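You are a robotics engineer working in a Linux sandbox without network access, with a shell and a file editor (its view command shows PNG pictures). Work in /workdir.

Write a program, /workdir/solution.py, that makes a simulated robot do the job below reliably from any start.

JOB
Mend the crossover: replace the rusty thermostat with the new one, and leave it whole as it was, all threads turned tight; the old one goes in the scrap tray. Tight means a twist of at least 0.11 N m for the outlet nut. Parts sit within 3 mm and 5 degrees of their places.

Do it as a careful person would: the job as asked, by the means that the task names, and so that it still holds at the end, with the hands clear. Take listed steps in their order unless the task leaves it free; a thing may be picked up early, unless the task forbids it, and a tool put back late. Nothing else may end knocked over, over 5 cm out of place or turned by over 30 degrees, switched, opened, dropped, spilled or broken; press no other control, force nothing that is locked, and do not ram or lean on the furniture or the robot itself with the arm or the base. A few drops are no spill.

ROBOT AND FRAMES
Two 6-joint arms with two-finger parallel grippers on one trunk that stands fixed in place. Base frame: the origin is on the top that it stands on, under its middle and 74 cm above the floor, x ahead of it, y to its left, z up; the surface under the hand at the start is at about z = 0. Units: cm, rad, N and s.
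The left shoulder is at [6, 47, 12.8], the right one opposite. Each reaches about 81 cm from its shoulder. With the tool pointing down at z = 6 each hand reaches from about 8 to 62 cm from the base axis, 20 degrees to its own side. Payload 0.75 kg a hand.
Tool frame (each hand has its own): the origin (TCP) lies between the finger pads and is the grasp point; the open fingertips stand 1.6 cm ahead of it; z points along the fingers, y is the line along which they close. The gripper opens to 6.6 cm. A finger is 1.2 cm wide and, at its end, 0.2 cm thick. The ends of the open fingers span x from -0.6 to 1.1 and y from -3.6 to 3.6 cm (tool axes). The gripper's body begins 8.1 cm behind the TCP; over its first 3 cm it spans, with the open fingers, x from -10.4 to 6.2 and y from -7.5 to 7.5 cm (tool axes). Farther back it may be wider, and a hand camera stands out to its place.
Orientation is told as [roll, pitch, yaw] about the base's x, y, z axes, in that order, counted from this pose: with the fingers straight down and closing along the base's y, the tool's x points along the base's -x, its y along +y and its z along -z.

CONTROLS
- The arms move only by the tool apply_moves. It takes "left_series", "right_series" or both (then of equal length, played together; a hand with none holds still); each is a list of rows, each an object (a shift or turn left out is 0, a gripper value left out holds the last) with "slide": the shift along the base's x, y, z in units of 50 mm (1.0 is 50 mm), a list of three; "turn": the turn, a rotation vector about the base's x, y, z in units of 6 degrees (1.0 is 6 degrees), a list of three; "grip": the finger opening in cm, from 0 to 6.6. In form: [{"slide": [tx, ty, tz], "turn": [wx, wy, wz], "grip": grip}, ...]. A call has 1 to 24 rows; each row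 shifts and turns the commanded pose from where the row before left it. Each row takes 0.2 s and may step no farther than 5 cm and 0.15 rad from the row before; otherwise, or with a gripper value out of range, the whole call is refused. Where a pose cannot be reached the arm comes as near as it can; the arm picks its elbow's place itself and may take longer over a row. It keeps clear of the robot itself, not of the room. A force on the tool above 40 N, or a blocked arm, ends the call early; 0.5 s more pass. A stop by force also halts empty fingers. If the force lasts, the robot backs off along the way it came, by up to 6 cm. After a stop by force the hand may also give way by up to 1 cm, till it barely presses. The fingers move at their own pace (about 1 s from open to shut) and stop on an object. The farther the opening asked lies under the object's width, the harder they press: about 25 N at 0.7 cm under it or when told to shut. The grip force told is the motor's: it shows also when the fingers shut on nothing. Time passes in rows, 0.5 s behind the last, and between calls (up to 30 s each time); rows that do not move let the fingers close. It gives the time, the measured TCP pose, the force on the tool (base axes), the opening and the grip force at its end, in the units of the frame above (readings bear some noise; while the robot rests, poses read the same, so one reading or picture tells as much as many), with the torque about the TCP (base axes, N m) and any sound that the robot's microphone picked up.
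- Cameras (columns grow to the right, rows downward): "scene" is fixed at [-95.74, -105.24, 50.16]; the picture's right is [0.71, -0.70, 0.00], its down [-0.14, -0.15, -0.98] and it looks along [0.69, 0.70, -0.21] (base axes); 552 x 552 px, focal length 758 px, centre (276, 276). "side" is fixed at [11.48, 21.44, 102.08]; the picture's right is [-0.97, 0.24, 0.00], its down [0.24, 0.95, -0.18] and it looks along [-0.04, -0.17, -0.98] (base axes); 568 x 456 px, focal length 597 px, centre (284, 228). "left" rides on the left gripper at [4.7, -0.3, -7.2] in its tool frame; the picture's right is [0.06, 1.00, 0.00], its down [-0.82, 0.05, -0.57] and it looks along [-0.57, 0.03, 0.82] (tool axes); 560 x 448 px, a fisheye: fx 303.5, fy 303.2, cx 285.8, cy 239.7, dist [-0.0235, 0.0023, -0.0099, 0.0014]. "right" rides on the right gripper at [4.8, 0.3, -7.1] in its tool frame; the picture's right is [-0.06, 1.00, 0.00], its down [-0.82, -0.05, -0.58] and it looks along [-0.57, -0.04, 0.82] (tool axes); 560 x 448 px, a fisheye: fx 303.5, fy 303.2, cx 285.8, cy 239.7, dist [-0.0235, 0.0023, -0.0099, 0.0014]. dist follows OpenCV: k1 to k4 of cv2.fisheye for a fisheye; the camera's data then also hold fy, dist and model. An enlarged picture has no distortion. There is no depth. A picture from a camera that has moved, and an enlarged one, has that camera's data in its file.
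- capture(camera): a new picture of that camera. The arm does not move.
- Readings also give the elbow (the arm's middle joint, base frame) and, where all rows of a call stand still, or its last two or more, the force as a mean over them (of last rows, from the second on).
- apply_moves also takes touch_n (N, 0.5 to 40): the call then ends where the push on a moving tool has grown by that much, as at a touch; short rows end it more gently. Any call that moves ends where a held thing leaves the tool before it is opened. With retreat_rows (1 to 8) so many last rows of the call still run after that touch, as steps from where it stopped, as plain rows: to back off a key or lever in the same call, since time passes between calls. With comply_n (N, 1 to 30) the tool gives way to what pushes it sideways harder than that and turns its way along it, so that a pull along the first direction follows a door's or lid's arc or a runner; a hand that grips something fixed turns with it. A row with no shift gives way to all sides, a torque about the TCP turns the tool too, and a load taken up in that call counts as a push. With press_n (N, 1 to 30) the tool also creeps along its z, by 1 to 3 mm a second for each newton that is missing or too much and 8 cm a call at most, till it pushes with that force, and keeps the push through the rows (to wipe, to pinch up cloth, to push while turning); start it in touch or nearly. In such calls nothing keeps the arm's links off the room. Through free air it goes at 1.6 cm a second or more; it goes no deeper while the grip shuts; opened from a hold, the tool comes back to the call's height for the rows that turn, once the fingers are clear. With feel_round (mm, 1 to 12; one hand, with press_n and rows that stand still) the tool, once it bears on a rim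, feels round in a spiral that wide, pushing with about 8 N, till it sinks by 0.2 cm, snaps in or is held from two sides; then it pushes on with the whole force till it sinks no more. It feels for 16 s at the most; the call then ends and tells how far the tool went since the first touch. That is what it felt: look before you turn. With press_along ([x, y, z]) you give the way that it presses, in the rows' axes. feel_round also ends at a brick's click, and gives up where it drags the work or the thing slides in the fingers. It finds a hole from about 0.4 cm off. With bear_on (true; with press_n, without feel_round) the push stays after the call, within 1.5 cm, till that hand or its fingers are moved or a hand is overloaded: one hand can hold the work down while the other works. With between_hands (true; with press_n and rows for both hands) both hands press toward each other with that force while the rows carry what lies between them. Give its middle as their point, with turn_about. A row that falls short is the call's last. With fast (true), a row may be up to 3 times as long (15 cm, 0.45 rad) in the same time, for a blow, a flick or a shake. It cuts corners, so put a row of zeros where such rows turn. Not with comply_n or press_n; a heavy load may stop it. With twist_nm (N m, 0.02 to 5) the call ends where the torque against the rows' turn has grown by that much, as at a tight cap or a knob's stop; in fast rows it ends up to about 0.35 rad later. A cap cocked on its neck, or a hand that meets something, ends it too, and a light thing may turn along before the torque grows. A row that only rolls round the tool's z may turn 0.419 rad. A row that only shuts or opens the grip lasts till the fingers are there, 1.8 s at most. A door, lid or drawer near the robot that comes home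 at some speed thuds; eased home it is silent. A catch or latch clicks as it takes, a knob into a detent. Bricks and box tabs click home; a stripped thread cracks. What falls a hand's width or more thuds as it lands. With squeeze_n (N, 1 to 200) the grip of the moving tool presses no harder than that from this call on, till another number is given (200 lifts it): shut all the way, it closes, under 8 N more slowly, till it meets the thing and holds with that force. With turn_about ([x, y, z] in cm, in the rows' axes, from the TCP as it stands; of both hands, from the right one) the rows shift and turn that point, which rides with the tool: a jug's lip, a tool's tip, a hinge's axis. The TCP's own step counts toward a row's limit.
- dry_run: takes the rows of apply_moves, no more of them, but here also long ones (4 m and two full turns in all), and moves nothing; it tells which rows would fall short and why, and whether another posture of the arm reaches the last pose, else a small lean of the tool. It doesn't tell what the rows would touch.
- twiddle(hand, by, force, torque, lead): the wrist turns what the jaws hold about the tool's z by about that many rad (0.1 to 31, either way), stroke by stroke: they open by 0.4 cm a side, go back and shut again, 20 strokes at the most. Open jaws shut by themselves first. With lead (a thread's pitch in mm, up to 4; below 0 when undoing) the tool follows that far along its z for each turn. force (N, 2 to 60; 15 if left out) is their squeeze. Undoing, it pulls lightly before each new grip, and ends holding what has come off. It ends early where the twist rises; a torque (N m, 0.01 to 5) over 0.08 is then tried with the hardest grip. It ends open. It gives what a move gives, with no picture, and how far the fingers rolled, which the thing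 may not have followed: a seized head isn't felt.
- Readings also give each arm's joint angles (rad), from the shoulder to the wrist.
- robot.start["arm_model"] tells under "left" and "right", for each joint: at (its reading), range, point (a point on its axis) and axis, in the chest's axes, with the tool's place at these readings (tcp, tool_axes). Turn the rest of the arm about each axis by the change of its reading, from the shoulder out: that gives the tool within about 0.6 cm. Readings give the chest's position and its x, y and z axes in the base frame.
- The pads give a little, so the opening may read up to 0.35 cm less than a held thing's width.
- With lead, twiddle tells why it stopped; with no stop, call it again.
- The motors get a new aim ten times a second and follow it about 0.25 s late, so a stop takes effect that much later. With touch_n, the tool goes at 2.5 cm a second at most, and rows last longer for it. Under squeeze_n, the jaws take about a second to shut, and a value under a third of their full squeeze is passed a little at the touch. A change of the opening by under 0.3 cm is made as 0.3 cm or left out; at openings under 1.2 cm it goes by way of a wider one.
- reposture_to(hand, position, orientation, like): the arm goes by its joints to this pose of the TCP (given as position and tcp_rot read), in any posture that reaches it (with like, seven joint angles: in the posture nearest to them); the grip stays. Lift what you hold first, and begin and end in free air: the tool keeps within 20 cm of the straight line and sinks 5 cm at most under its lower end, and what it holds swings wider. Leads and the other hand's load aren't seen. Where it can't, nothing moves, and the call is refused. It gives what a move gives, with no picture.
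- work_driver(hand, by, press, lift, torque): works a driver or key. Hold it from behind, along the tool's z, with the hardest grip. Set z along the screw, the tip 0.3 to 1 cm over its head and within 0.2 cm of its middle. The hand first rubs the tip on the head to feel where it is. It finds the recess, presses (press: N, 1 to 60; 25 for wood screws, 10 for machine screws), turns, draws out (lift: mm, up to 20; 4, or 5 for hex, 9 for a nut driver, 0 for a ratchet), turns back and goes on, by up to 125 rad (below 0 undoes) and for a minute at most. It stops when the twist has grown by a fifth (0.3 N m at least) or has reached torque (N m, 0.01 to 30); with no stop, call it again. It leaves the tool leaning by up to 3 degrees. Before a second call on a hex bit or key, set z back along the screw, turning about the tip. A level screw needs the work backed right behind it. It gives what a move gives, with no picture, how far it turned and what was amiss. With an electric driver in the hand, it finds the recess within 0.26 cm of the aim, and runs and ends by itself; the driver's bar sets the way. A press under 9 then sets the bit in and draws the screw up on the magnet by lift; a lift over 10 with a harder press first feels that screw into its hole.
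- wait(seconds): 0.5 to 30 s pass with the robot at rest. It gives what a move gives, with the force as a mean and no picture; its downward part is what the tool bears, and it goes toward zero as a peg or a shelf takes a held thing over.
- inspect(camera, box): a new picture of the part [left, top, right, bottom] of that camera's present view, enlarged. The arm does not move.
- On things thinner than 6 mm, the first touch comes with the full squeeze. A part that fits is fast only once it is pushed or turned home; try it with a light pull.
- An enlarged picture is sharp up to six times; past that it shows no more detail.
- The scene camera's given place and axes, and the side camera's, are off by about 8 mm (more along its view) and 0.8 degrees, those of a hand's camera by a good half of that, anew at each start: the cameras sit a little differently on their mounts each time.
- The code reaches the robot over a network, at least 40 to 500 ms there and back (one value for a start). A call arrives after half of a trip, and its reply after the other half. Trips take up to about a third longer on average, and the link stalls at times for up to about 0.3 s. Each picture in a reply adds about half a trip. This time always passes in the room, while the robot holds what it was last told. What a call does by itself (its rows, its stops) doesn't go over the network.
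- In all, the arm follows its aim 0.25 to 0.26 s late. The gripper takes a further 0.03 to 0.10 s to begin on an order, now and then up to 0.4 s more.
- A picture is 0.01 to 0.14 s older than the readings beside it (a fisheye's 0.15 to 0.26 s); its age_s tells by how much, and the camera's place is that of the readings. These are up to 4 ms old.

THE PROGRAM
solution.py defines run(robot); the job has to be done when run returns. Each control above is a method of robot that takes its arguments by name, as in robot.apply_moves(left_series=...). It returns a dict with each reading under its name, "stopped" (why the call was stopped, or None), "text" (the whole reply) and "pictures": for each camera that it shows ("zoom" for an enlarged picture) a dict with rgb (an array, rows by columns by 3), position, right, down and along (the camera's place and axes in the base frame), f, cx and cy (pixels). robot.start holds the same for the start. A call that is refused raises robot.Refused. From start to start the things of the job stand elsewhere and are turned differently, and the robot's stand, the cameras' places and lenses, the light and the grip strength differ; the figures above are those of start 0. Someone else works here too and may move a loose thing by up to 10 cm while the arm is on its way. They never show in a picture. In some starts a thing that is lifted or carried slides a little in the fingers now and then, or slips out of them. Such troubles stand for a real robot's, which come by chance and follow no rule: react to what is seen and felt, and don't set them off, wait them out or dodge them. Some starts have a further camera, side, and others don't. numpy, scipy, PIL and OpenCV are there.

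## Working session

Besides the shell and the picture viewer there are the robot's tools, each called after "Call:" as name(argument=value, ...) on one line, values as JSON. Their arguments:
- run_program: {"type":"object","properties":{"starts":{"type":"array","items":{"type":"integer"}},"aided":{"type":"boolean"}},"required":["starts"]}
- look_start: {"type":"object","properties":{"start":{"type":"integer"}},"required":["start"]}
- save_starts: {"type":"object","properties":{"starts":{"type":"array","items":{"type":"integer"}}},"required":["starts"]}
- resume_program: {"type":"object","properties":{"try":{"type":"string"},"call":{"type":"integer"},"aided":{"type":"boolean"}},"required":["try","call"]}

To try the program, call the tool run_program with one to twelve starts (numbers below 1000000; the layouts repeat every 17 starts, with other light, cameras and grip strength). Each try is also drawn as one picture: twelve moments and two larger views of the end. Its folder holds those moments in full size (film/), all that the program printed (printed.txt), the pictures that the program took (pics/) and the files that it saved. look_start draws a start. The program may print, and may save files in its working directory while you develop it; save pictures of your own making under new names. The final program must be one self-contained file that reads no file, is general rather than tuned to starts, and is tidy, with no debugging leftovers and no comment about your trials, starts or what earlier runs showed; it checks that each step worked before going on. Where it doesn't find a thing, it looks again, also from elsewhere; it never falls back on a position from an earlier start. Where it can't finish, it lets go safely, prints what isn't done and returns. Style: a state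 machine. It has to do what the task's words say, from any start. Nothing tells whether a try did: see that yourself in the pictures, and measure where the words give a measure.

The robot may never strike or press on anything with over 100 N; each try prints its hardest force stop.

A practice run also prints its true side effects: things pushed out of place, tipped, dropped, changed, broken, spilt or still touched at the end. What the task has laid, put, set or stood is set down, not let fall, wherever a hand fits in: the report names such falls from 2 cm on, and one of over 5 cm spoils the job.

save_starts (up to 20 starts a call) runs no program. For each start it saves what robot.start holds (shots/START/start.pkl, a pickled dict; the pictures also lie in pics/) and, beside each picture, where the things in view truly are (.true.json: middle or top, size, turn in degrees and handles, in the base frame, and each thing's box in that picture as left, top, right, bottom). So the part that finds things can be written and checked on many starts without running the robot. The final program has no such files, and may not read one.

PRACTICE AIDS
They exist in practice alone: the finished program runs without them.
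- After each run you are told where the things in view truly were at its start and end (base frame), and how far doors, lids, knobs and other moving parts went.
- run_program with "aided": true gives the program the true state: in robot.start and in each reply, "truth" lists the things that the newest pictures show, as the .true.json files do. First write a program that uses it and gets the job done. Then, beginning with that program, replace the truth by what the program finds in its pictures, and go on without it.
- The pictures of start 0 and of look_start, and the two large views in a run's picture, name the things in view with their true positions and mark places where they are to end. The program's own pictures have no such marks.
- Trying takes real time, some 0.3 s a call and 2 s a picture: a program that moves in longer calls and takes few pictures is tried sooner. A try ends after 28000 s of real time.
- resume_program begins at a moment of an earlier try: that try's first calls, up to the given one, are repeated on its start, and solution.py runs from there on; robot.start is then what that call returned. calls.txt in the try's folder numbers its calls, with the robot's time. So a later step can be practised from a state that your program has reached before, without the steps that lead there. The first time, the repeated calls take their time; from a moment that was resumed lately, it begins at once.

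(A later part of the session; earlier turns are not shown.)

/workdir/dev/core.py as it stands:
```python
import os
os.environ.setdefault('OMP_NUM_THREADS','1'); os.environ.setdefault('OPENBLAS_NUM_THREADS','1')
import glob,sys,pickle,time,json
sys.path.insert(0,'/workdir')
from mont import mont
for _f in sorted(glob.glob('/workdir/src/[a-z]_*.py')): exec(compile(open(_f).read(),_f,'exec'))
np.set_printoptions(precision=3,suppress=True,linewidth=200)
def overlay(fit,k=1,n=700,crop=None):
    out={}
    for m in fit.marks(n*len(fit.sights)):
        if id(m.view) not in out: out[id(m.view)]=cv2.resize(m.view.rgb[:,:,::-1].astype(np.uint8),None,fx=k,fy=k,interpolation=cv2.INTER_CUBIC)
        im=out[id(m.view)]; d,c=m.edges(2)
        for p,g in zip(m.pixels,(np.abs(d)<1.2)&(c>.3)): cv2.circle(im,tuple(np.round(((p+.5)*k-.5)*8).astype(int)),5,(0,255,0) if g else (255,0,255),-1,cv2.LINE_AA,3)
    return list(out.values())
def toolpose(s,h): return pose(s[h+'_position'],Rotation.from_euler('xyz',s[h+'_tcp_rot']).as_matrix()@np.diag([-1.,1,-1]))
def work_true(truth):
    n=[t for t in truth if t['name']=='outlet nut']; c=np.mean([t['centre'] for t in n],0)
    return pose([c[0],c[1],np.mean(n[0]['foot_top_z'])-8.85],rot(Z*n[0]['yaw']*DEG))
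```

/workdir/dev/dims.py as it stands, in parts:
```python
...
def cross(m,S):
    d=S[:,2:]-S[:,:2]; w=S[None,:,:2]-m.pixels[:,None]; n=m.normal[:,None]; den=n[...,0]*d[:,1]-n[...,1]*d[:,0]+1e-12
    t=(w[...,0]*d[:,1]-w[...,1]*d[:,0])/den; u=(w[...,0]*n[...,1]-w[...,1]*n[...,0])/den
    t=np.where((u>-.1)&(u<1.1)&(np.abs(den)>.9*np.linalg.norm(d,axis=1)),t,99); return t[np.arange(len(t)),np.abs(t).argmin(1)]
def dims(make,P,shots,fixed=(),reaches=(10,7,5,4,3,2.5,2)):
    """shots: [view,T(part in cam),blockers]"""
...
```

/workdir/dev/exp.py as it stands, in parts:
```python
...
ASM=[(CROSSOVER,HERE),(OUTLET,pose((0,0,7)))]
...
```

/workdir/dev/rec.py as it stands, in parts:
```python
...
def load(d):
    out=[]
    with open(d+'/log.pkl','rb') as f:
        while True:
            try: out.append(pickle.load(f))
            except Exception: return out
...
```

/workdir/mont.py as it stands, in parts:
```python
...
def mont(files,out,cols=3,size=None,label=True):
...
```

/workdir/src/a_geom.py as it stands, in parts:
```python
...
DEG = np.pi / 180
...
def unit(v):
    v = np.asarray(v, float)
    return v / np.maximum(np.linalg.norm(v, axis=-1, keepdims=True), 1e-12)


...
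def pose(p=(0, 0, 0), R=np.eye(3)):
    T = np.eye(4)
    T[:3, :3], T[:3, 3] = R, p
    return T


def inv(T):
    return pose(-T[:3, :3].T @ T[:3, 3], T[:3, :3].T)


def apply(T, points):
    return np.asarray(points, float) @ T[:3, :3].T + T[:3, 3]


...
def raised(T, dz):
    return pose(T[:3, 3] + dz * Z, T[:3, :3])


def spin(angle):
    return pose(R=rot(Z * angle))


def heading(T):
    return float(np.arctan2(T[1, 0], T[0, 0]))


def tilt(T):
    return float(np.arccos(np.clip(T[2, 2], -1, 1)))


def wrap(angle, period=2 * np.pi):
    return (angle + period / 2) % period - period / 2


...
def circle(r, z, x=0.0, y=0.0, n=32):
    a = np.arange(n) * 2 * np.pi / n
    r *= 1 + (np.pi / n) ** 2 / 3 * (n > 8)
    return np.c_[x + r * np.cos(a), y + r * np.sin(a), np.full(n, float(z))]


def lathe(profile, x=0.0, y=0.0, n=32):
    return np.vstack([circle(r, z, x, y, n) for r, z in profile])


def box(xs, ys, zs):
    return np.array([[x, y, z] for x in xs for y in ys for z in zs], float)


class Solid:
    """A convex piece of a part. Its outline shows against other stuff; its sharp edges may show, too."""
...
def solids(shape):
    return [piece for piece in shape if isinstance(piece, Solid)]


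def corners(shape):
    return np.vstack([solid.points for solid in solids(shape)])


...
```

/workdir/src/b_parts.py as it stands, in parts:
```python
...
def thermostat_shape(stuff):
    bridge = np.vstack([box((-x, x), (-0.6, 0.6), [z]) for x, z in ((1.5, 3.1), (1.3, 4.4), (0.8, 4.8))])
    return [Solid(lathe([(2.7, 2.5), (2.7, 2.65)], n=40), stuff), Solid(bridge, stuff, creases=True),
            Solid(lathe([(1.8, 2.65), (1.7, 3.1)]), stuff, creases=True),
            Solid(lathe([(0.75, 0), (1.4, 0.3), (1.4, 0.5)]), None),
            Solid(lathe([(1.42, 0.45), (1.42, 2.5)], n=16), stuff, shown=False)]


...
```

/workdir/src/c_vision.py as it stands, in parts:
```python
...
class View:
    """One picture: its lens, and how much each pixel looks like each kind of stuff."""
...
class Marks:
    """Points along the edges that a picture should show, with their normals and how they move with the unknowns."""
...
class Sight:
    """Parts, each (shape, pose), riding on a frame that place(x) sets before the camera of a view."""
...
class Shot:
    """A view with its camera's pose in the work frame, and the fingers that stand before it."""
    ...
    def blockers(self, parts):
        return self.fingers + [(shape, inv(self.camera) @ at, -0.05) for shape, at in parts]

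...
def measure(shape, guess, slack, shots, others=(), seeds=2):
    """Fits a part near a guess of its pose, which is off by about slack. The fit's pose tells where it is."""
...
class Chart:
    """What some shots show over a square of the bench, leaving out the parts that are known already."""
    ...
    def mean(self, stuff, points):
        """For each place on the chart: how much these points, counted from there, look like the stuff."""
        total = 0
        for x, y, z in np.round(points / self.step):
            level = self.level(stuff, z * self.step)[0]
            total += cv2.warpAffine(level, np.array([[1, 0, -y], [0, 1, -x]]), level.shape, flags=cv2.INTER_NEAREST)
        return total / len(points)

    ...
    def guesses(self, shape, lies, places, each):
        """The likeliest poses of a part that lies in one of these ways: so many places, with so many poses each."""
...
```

```bash
cd /workdir && cat >> src/a_geom.py <<'E'


def rests(shape):
    """The ways, in its own frame, that can point down when a part lies still; its foot comes first."""
    hull = ConvexHull(corners(shape))
    middle = np.average([solid.middle for solid in solids(shape)], 0, [ConvexHull(solid.points).volume for solid in solids(shape)])
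    ways, heights = hull.equations[:, :3], -hull.equations @ np.r_[middle, 1]
    found = [-Z]
    for k in np.argsort(heights):
        if heights[k] < heights[ways @ ways[k] > np.cos(14 * DEG)].min() + 0.02 and max(found @ ways[k]) < np.cos(40 * DEG):
            leaning = unit(ways[k] + 0.2 * np.cross(ways[k], unit(box((-1, 0, 1), (-1, 0, 1), (-1, 1)))))
            if ((hull.points - middle) @ leaning.T).max(0).min() > heights[k] - 0.02:
                found.append(ways[k])
    return found


def laid(shape, T, down):
    """The part tipped from the pose T till that way points down, and laid on the bench at the origin."""
    R = Rotation.align_vectors(-Z, T[:3, :3] @ down)[0].as_matrix() @ T[:3, :3]
    return pose(-Z * (corners(shape) @ R[2]).min(), R)
E
cat > dev/t12.py <<'E'
import sys; sys.path.insert(0,'/workdir/dev')
from exp import *
NEW=thermostat_shape('metal')
MAST=[Solid(lathe([(5.5,0),(5.5,4)]),'metal'),Solid(lathe([(3.8,4),(3.8,11)]),'black'),Solid(np.vstack([circle(2.2,10,.4),circle(2.2,50,-12)]),'black')]
def get(s):
    S,W,truth,bases=pickle.load(open(f'/workdir/dev/sv_{s}.pkl','rb'))
    return [Shot(View(p),c,f) for p,c,f in S],W,{t['name']:(inv(W)@pose(t['centre'])@spin(t['yaw']*DEG)) for t in truth if 'centre' in t},bases
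if __name__=='__main__':
  for sh in (NEW,NUT,RING,OUTLET): print([round(np.degrees(np.arccos(-d[2]))) for d in rests(sh)])
  ims=[]
  for s in [0,1,2,5,6,7,9,12,13,14,16,33]:
    shots,W,TR,bases=get(s); known=[(CROSSOVER,HERE),ASM[1]]; fits=[]
    f=measure(MAST,bases[0],[1,1,.5,.001,.001,.02],shots,known); print(s,'mast',(f.pose[:3,3]-inv(W)[:3,3]).round(1),'%.2f'%f.match); known.append((MAST,f.pose)); fits.append(f)
    for name,shape,n,fold,step,sl in (('scrap tray',TRAY,12,2,1,1),('thermostat holder',HOLDER,6,4,1,1),('thermostat leaflet',LEAFLET,36,1,1.5,2.5),('new thermostat',NEW,8,1,.6,.6)):
        t=time.time(); lies=[spin(k*2*np.pi/n/fold)@laid(shape,HERE,d) for d in (rests(shape) if shape is NEW else [-Z]) for k in range(n)]
        c=corners(shape).mean(0); lies=[pose(-apply(T,c)*[1,1,0])@T for T in lies]
        g=Chart(shots,known,(0,0),48,step).guesses(shape,lies,2,8 if shape is NEW else 2); t1=time.time()-t
        fs=[[measure(shape,G,[sl,sl,.4,.01,.01,.25 if shape is NEW else .1],shots,known,1) for G in p[:-1]] for p in g]
        b=[max(x,key=lambda f:f.match+f.likeness) for x in fs]; f=b[0]
        print('  ',name[-7:],'%.2f %.2f'%(g[0][-1],g[1][-1]),['%.2f/%.2f'%(x.match,x.likeness) for x in b],((apply(f.pose,(0,0,2.4))-TR[name][:3,3])[:2].round(1),round(wrap(heading(f.pose)-heading(TR[name]),np.pi)/DEG)) if name in TR else f.pose[:2,3],'z %.1f tilt %d'%(f.pose[2,3],tilt(f.pose)/DEG),'%.1f %.1f'%(t1,time.time()-t))
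        known.append((shape,f.pose)); fits.append(f)
    for i in (0,3): 
        sh=shots[i]; ims.append(overlay(Fit([Sight(sh.view,known,lambda x:inv(sh.camera),sh.fingers)],1),1,1500)[0])
  mont([ims[i] for i in (1,7,9,11,12,20)],'/workdir/v/m.png',3)
E
python3 dev/t12.py
```

```text
[0, 59, 59, 59, 59, 59, 134, 134, 129, 129, 180]
[0, 180, 101, 101, 101, 101, 101, 101]
[0, 180, 90, 90, 90, 90, 90, 90]
[0, 127, 127, 82, 82, 145]
0 mast [-0.  -0.1 -0.5] 0.41
   ap tray 1.45 0.65 ['0.75/1.49', '0.43/0.89'] (array([-0.3, -0.1]), 1) z -0.3 tilt 1 0.2 1.1
    holder 1.65 0.40 ['0.87/1.24', '0.38/0.50'] (array([ 0.3, -0. ]), 89) z -0.3 tilt 0 0.2 1.1
   leaflet 0.95 0.88 ['0.68/1.24', '0.74/1.33'] (array([0.3, 0. ]), 1) z 0.3 tilt 0 0.2 1.5
   rmostat 1.46 1.03 ['0.67/0.99', '0.30/0.50'] (array([ 0.2, -0. ]), -12) z 4.8 tilt 179 0.6 4.0
1 mast [ 0.3 -0.2  0.3] 0.49
   ap tray 1.43 0.57 ['0.69/1.46', '0.26/0.49'] (array([-0.3,  0.2]), 0) z 0.1 tilt 0 0.2 1.1
    holder 1.40 0.72 ['0.85/1.15', '0.31/0.49'] (array([ 0.2, -0.2]), 0) z -0.2 tilt 0 0.1 0.9
   leaflet 1.25 0.96 ['0.66/1.13', '0.39/0.68'] (array([0.2, 0.1]), 0) z 0.2 tilt 1 0.2 1.3
   rmostat 1.61 0.92 ['0.48/0.94', '0.30/0.34'] (array([ 0.6, -0.4]), -32) z 3.9 tilt 129 0.6 3.9
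2 mast [-0.2 -0.1 -0.4] 0.45
   ap tray 1.54 0.61 ['0.78/1.48', '0.35/0.52'] (array([-0.6,  0. ]), 0) z -0.3 tilt 0 0.2 1.0
    holder 1.55 0.52 ['0.83/1.19', '0.31/0.39'] (array([ 0.2, -0.3]), 89) z -0.3 tilt 0 0.1 0.8
   leaflet 0.97 0.85 ['0.78/1.35', '0.67/1.19'] (array([0.1, 0.2]), 0) z 0.0 tilt 1 0.2 1.3
   rmostat 1.57 0.94 ['0.43/0.94', '0.19/0.40'] (array([ 0.7, -0.5]), -55) z 3.4 tilt 128 0.6 4.2
5 mast [ 0.2 -0.5  0. ] 0.47
   ap tray 1.45 0.63 ['0.75/1.49', '0.21/0.56'] (array([-0.5, -0.1]), 0) z -0.1 tilt 0 0.1 1.1
    holder 1.51 0.46 ['0.79/1.17', '0.22/0.41'] (array([ 0.2, -0.1]), 0) z -0.4 tilt 0 0.1 0.9
   leaflet 0.99 0.83 ['0.58/1.13', '0.50/0.71'] (array([0. , 0.1]), 0) z 0.3 tilt 0 0.2 1.4
   rmostat 1.41 0.85 ['0.48/0.83', '0.22/0.43'] (array([-0.3, -0.2]), -32) z 3.1 tilt 134 0.6 4.0
6 mast [0.1 0.6 0.1] 0.46
   ap tray 1.58 0.71 ['0.71/1.48', '0.42/0.80'] (array([-0.1,  0.1]), -1) z 0.1 tilt 0 0.1 1.1
    holder 1.69 0.49 ['0.84/1.22', '0.26/0.29'] (array([ 0.2, -0.1]), 0) z -0.2 tilt 0 0.2 1.0
   leaflet 0.81 0.73 ['0.84/1.39', '0.53/0.84'] [ 8.091 32.684] z 0.1 tilt 0 0.2 1.4
   rmostat 1.67 0.95 ['0.55/0.81', '0.24/0.48'] (array([-0.2, -0.2]), -15) z 3.8 tilt 134 0.6 4.4
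7 mast [0.1 0.2 0.1] 0.48
   ap tray 1.50 0.67 ['0.70/1.47', '0.19/0.37'] (array([-0.2,  0.1]), 1) z 0.0 tilt 0 0.1 1.0
    holder 1.17 0.77 ['0.88/1.17', '0.38/0.63'] (array([ 0.2, -0.3]), 0) z -0.2 tilt 0 0.1 0.9
   leaflet 0.97 0.93 ['0.75/1.23', '0.30/0.54'] (array([0.4, 0.2]), -1) z -0.0 tilt 1 0.2 1.4
   rmostat 1.29 0.91 ['0.69/0.75', '0.21/0.38'] (array([0.2, 0. ]), -9) z 0.7 tilt 59 0.6 3.7
9 mast [-0.  -0.2 -0. ] 0.52
   ap tray 1.58 0.70 ['0.57/1.30', '0.19/0.38'] (array([0.1, 0.1]), 4) z 0.0 tilt 0 0.1 1.0
    holder 1.65 0.55 ['0.95/1.24', '0.18/0.30'] (array([0.2, 0.1]), 90) z -0.2 tilt 0 0.2 1.1
   leaflet 0.92 0.81 ['0.90/1.20', '0.90/1.20'] [-1.244 33.117] z -0.2 tilt 0 0.2 1.2
   rmostat 1.67 0.91 ['0.57/0.80', '0.21/0.47'] (array([-0.1,  0.1]), -17) z 3.0 tilt 134 0.6 4.0
12 mast [0.4 0.3 0.2] 0.47
   ap tray 1.48 0.61 ['0.71/1.50', '0.17/0.36'] (array([-0.3, -0.1]), 0) z -0.0 tilt 0 0.1 1.0
    holder 1.47 0.65 ['0.79/1.26', '0.31/0.54'] (array([ 0.3, -0. ]), 0) z -0.2 tilt 0 0.1 0.9
   leaflet 0.97 0.75 ['0.61/1.16', '0.52/0.81'] (array([-0. ,  0.1]), 1) z 0.4 tilt 0 0.2 1.3
   rmostat 1.58 0.94 ['0.78/0.81', '0.24/0.43'] (array([0.2, 0.1]), 1) z -0.1 tilt 0 0.6 3.7
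13 mast [0.5 0.2 0. ] 0.45
   ap tray 1.41 0.64 ['0.82/1.45', '0.26/0.57'] (array([-0.6, -0.1]), 0) z -0.3 tilt 0 0.2 1.0
    holder 1.65 0.65 ['0.83/1.21', '0.15/0.31'] (array([0.2, 0. ]), 89) z -0.3 tilt 0 0.2 0.9
   leaflet 1.00 0.81 ['0.72/1.25', '0.48/0.73'] (array([0.1, 0.3]), 1) z 0.1 tilt 0 0.2 1.3
   rmostat 1.42 0.97 ['0.72/1.10', '0.19/0.41'] (array([ 0.2, -0.1]), 42) z 4.9 tilt 179 0.6 3.9
14 mast [0.1 0.6 0.1] 0.55
   ap tray 1.54 0.74 ['0.78/1.50', '0.44/0.87'] (array([-0.2,  0.1]), 0) z -0.0 tilt 1 0.1 1.0
    holder 1.75 0.72 ['0.82/1.24', '0.24/0.36'] (array([ 0.2, -0.2]), 0) z -0.2 tilt 0 0.1 1.0
   leaflet 1.03 0.72 ['0.68/1.03', '0.58/0.74'] [-12.269  32.93 ] z -0.1 tilt 0 0.2 1.2
   rmostat 1.39 0.85 ['0.74/0.83', '0.21/0.36'] (array([ 0. , -0.1]), 1) z -0.1 tilt 0 0.6 4.1
16 mast [-0.1 -0.5  0.4] 0.53
   ap tray 1.34 0.63 ['0.89/1.47', '0.34/0.57'] (array([-0.4,  0.1]), -1) z -0.2 tilt 1 0.1 1.0
    holder 1.15 0.83 ['0.85/1.25', '0.26/0.40'] (array([ 0.2, -0.3]), -1) z -0.3 tilt 0 0.1 0.9
   leaflet 0.89 0.74 ['0.81/1.10', '0.24/0.30'] [ 8.858 33.992] z -1.5 tilt 0 0.2 1.1
   rmostat 0.95 0.82 ['0.43/0.56', '0.31/0.32'] (array([0.3, 0.1]), 81) z 0.5 tilt 59 0.6 3.7
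33 mast [-0.1 -0.4  0.2] 0.51
   ap tray 1.37 0.76 ['0.51/0.97', '0.42/0.88'] (array([ 0.5, -1. ]), 90) z -0.2 tilt 0 0.1 1.0
    holder 1.38 0.76 ['0.81/1.22', '0.19/0.36'] (array([ 0.1, -0.3]), -1) z -0.3 tilt 0 0.2 1.0
   leaflet 0.95 0.73 ['0.72/1.13', '0.20/0.36'] [ 8.697 33.855] z -1.2 tilt 0 0.2 1.3
   rmostat 1.35 0.89 ['0.55/0.63', '0.29/0.43'] (array([ 0. , -0.2]), 34) z 1.2 tilt 59 0.6 3.6
```

View /workdir/v/m.png

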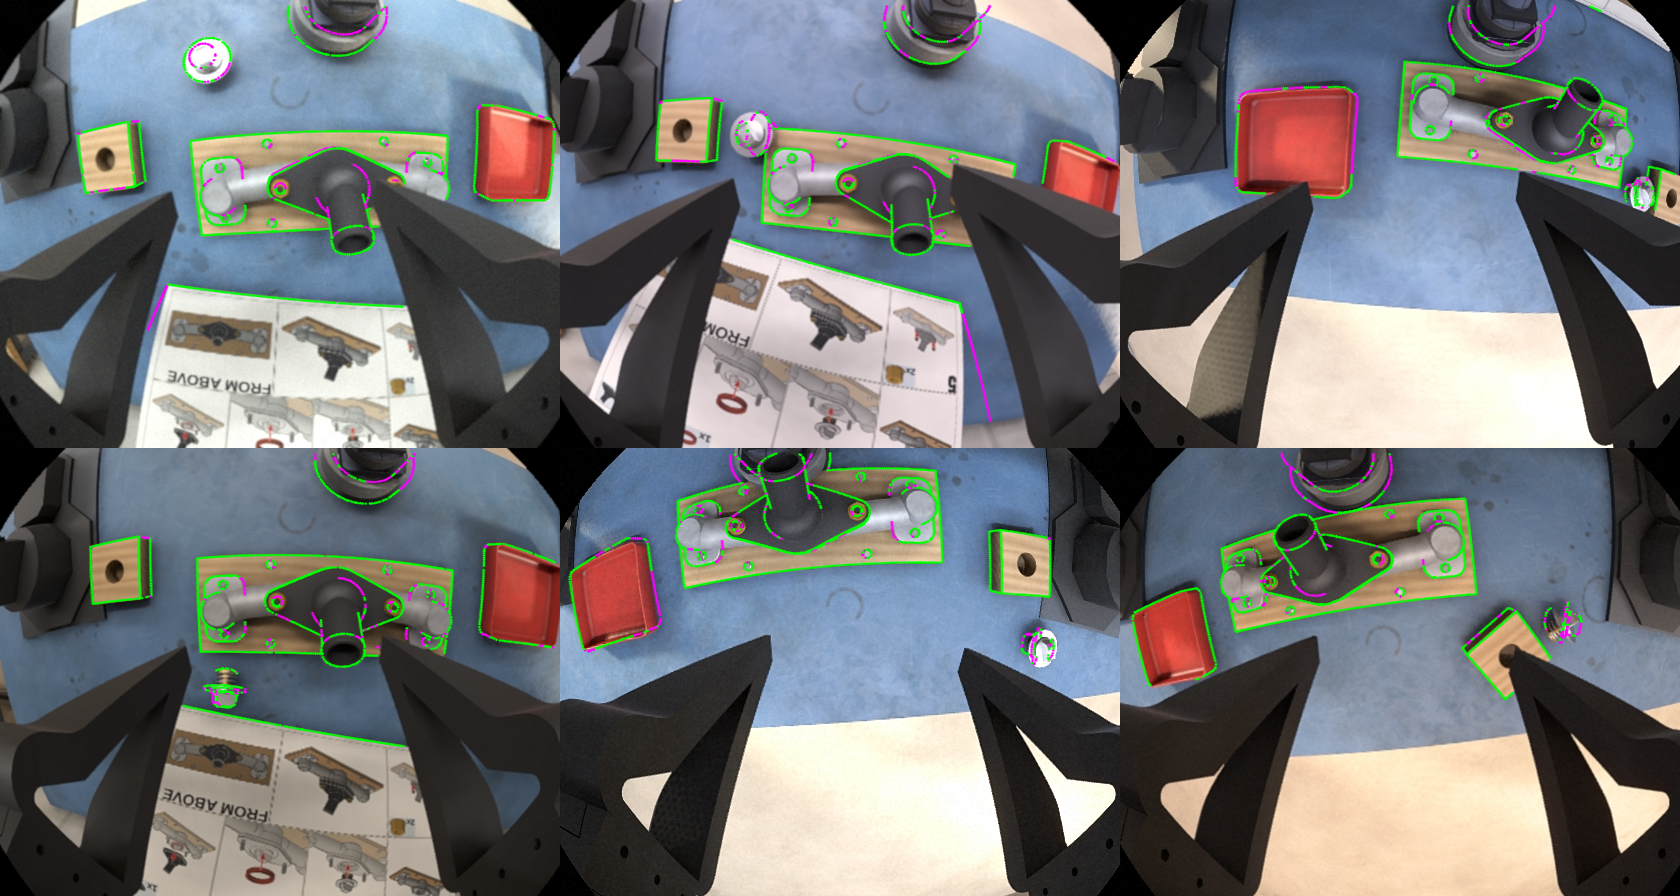

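```bash
cd /workdir && cat > dev/t13.py <<'E'
from t12 import *
from dims import dims
D={s:get(s) for s in (0,2,7,12,13,14)}
def shots(name,dz,shape):
    out=[]
    for s,(sh,W,TR,b) in D.items():
        if name!='mast' and name not in TR: continue
        T=inv(W) if name=='mast' else raised(TR[name],-dz)
        for x in sh:
            bl=x.blockers(ASM)
            try: m=Marks(Sight(x.view,[(shape,HERE)],lambda _:inv(x.camera)@T,bl),np.zeros(1),300)
            except Exception as e: continue
            if m.length>250: out.append([x.view,inv(x.camera)@T,bl])
    return out
ims=[]
mk=lambda r,h,r2,h2,r3,x0,x1:[Solid(lathe([(r,0),(r,h)]),'metal',creases=True),Solid(lathe([(r2,h),(r2,h2)]),'black'),Solid(np.vstack([circle(r3,10,x0),circle(r3,50,x1)]),'black')]
P=dict(r=5,h=3,r2=3,h2=10,r3=1.5,x0=.4,x1=-12); ims+=dims(mk,P,shots('mast',0,mk(**P)),reaches=(8,8,6,6,5,4,4,3,3,2))[1:7:2]
mk=lambda a,b,a2,b2,r:[Solid(np.vstack([circle(r,z,i*(x-r),j*(y-r),16) for x,y,z in((a,b,0),(a2,b2,3.4)) for i in(-1,1) for j in(-1,1)]),'red')]
P=dict(a=7.5,b=6.5,a2=7.5,b2=6.5,r=1.2); ims+=dims(mk,P,shots('scrap tray',1.7,mk(**P)))[:1]
mk=lambda y,z:[Solid(np.vstack([box((-21,21),(-9.65,-9.4),[0]),box((-21,21),[y,y+.2],[z])]),'paper'),Solid(np.vstack([box((-21,21),(9.4,9.65),[0]),box((-21,21),[y,y+.2],[z])]),'paper',shown=False)]
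P=dict(y=6,z=26.5); ims+=dims(mk,P,shots('thermostat leaflet',13.25,mk(**P)),fixed='z',reaches=(12,)*15+(8,)*10+(4,)*8)[:2]
mont(ims,'/workdir/v/m.png',3)
E
cd dev && python3 t13.py
```

```text
{'r': 4.988, 'h': 4.085, 'r2': 3.298, 'h2': 9.603, 'r3': 1.642, 'x0': -0.178, 'x1': -12.277} [0.67 0.75 0.66 0.71 0.75 0.73 0.72 0.7  0.68 0.75 0.76 0.68 0.6  0.79 0.7  0.71 0.69 0.75 0.86 0.72]
{'a': 7.486, 'b': 6.433, 'a2': 7.517, 'b2': 6.521, 'r': 1.208} [0.91 0.97 0.97 0.96 0.99 0.98 0.96 0.92 0.94 0.94 0.96 0.9  0.96 0.97 0.98 0.96 0.95 0.96 0.94 0.92]
{'y': 5.994, 'z': 26.5} [1.   1.   0.98 1.   1.   1.   0.99 1.   1.   1.   1.   1.   0.98 1.   1.   1.   1.   1.   1.   1.   1.   1.   1.   1.   0.96]
```

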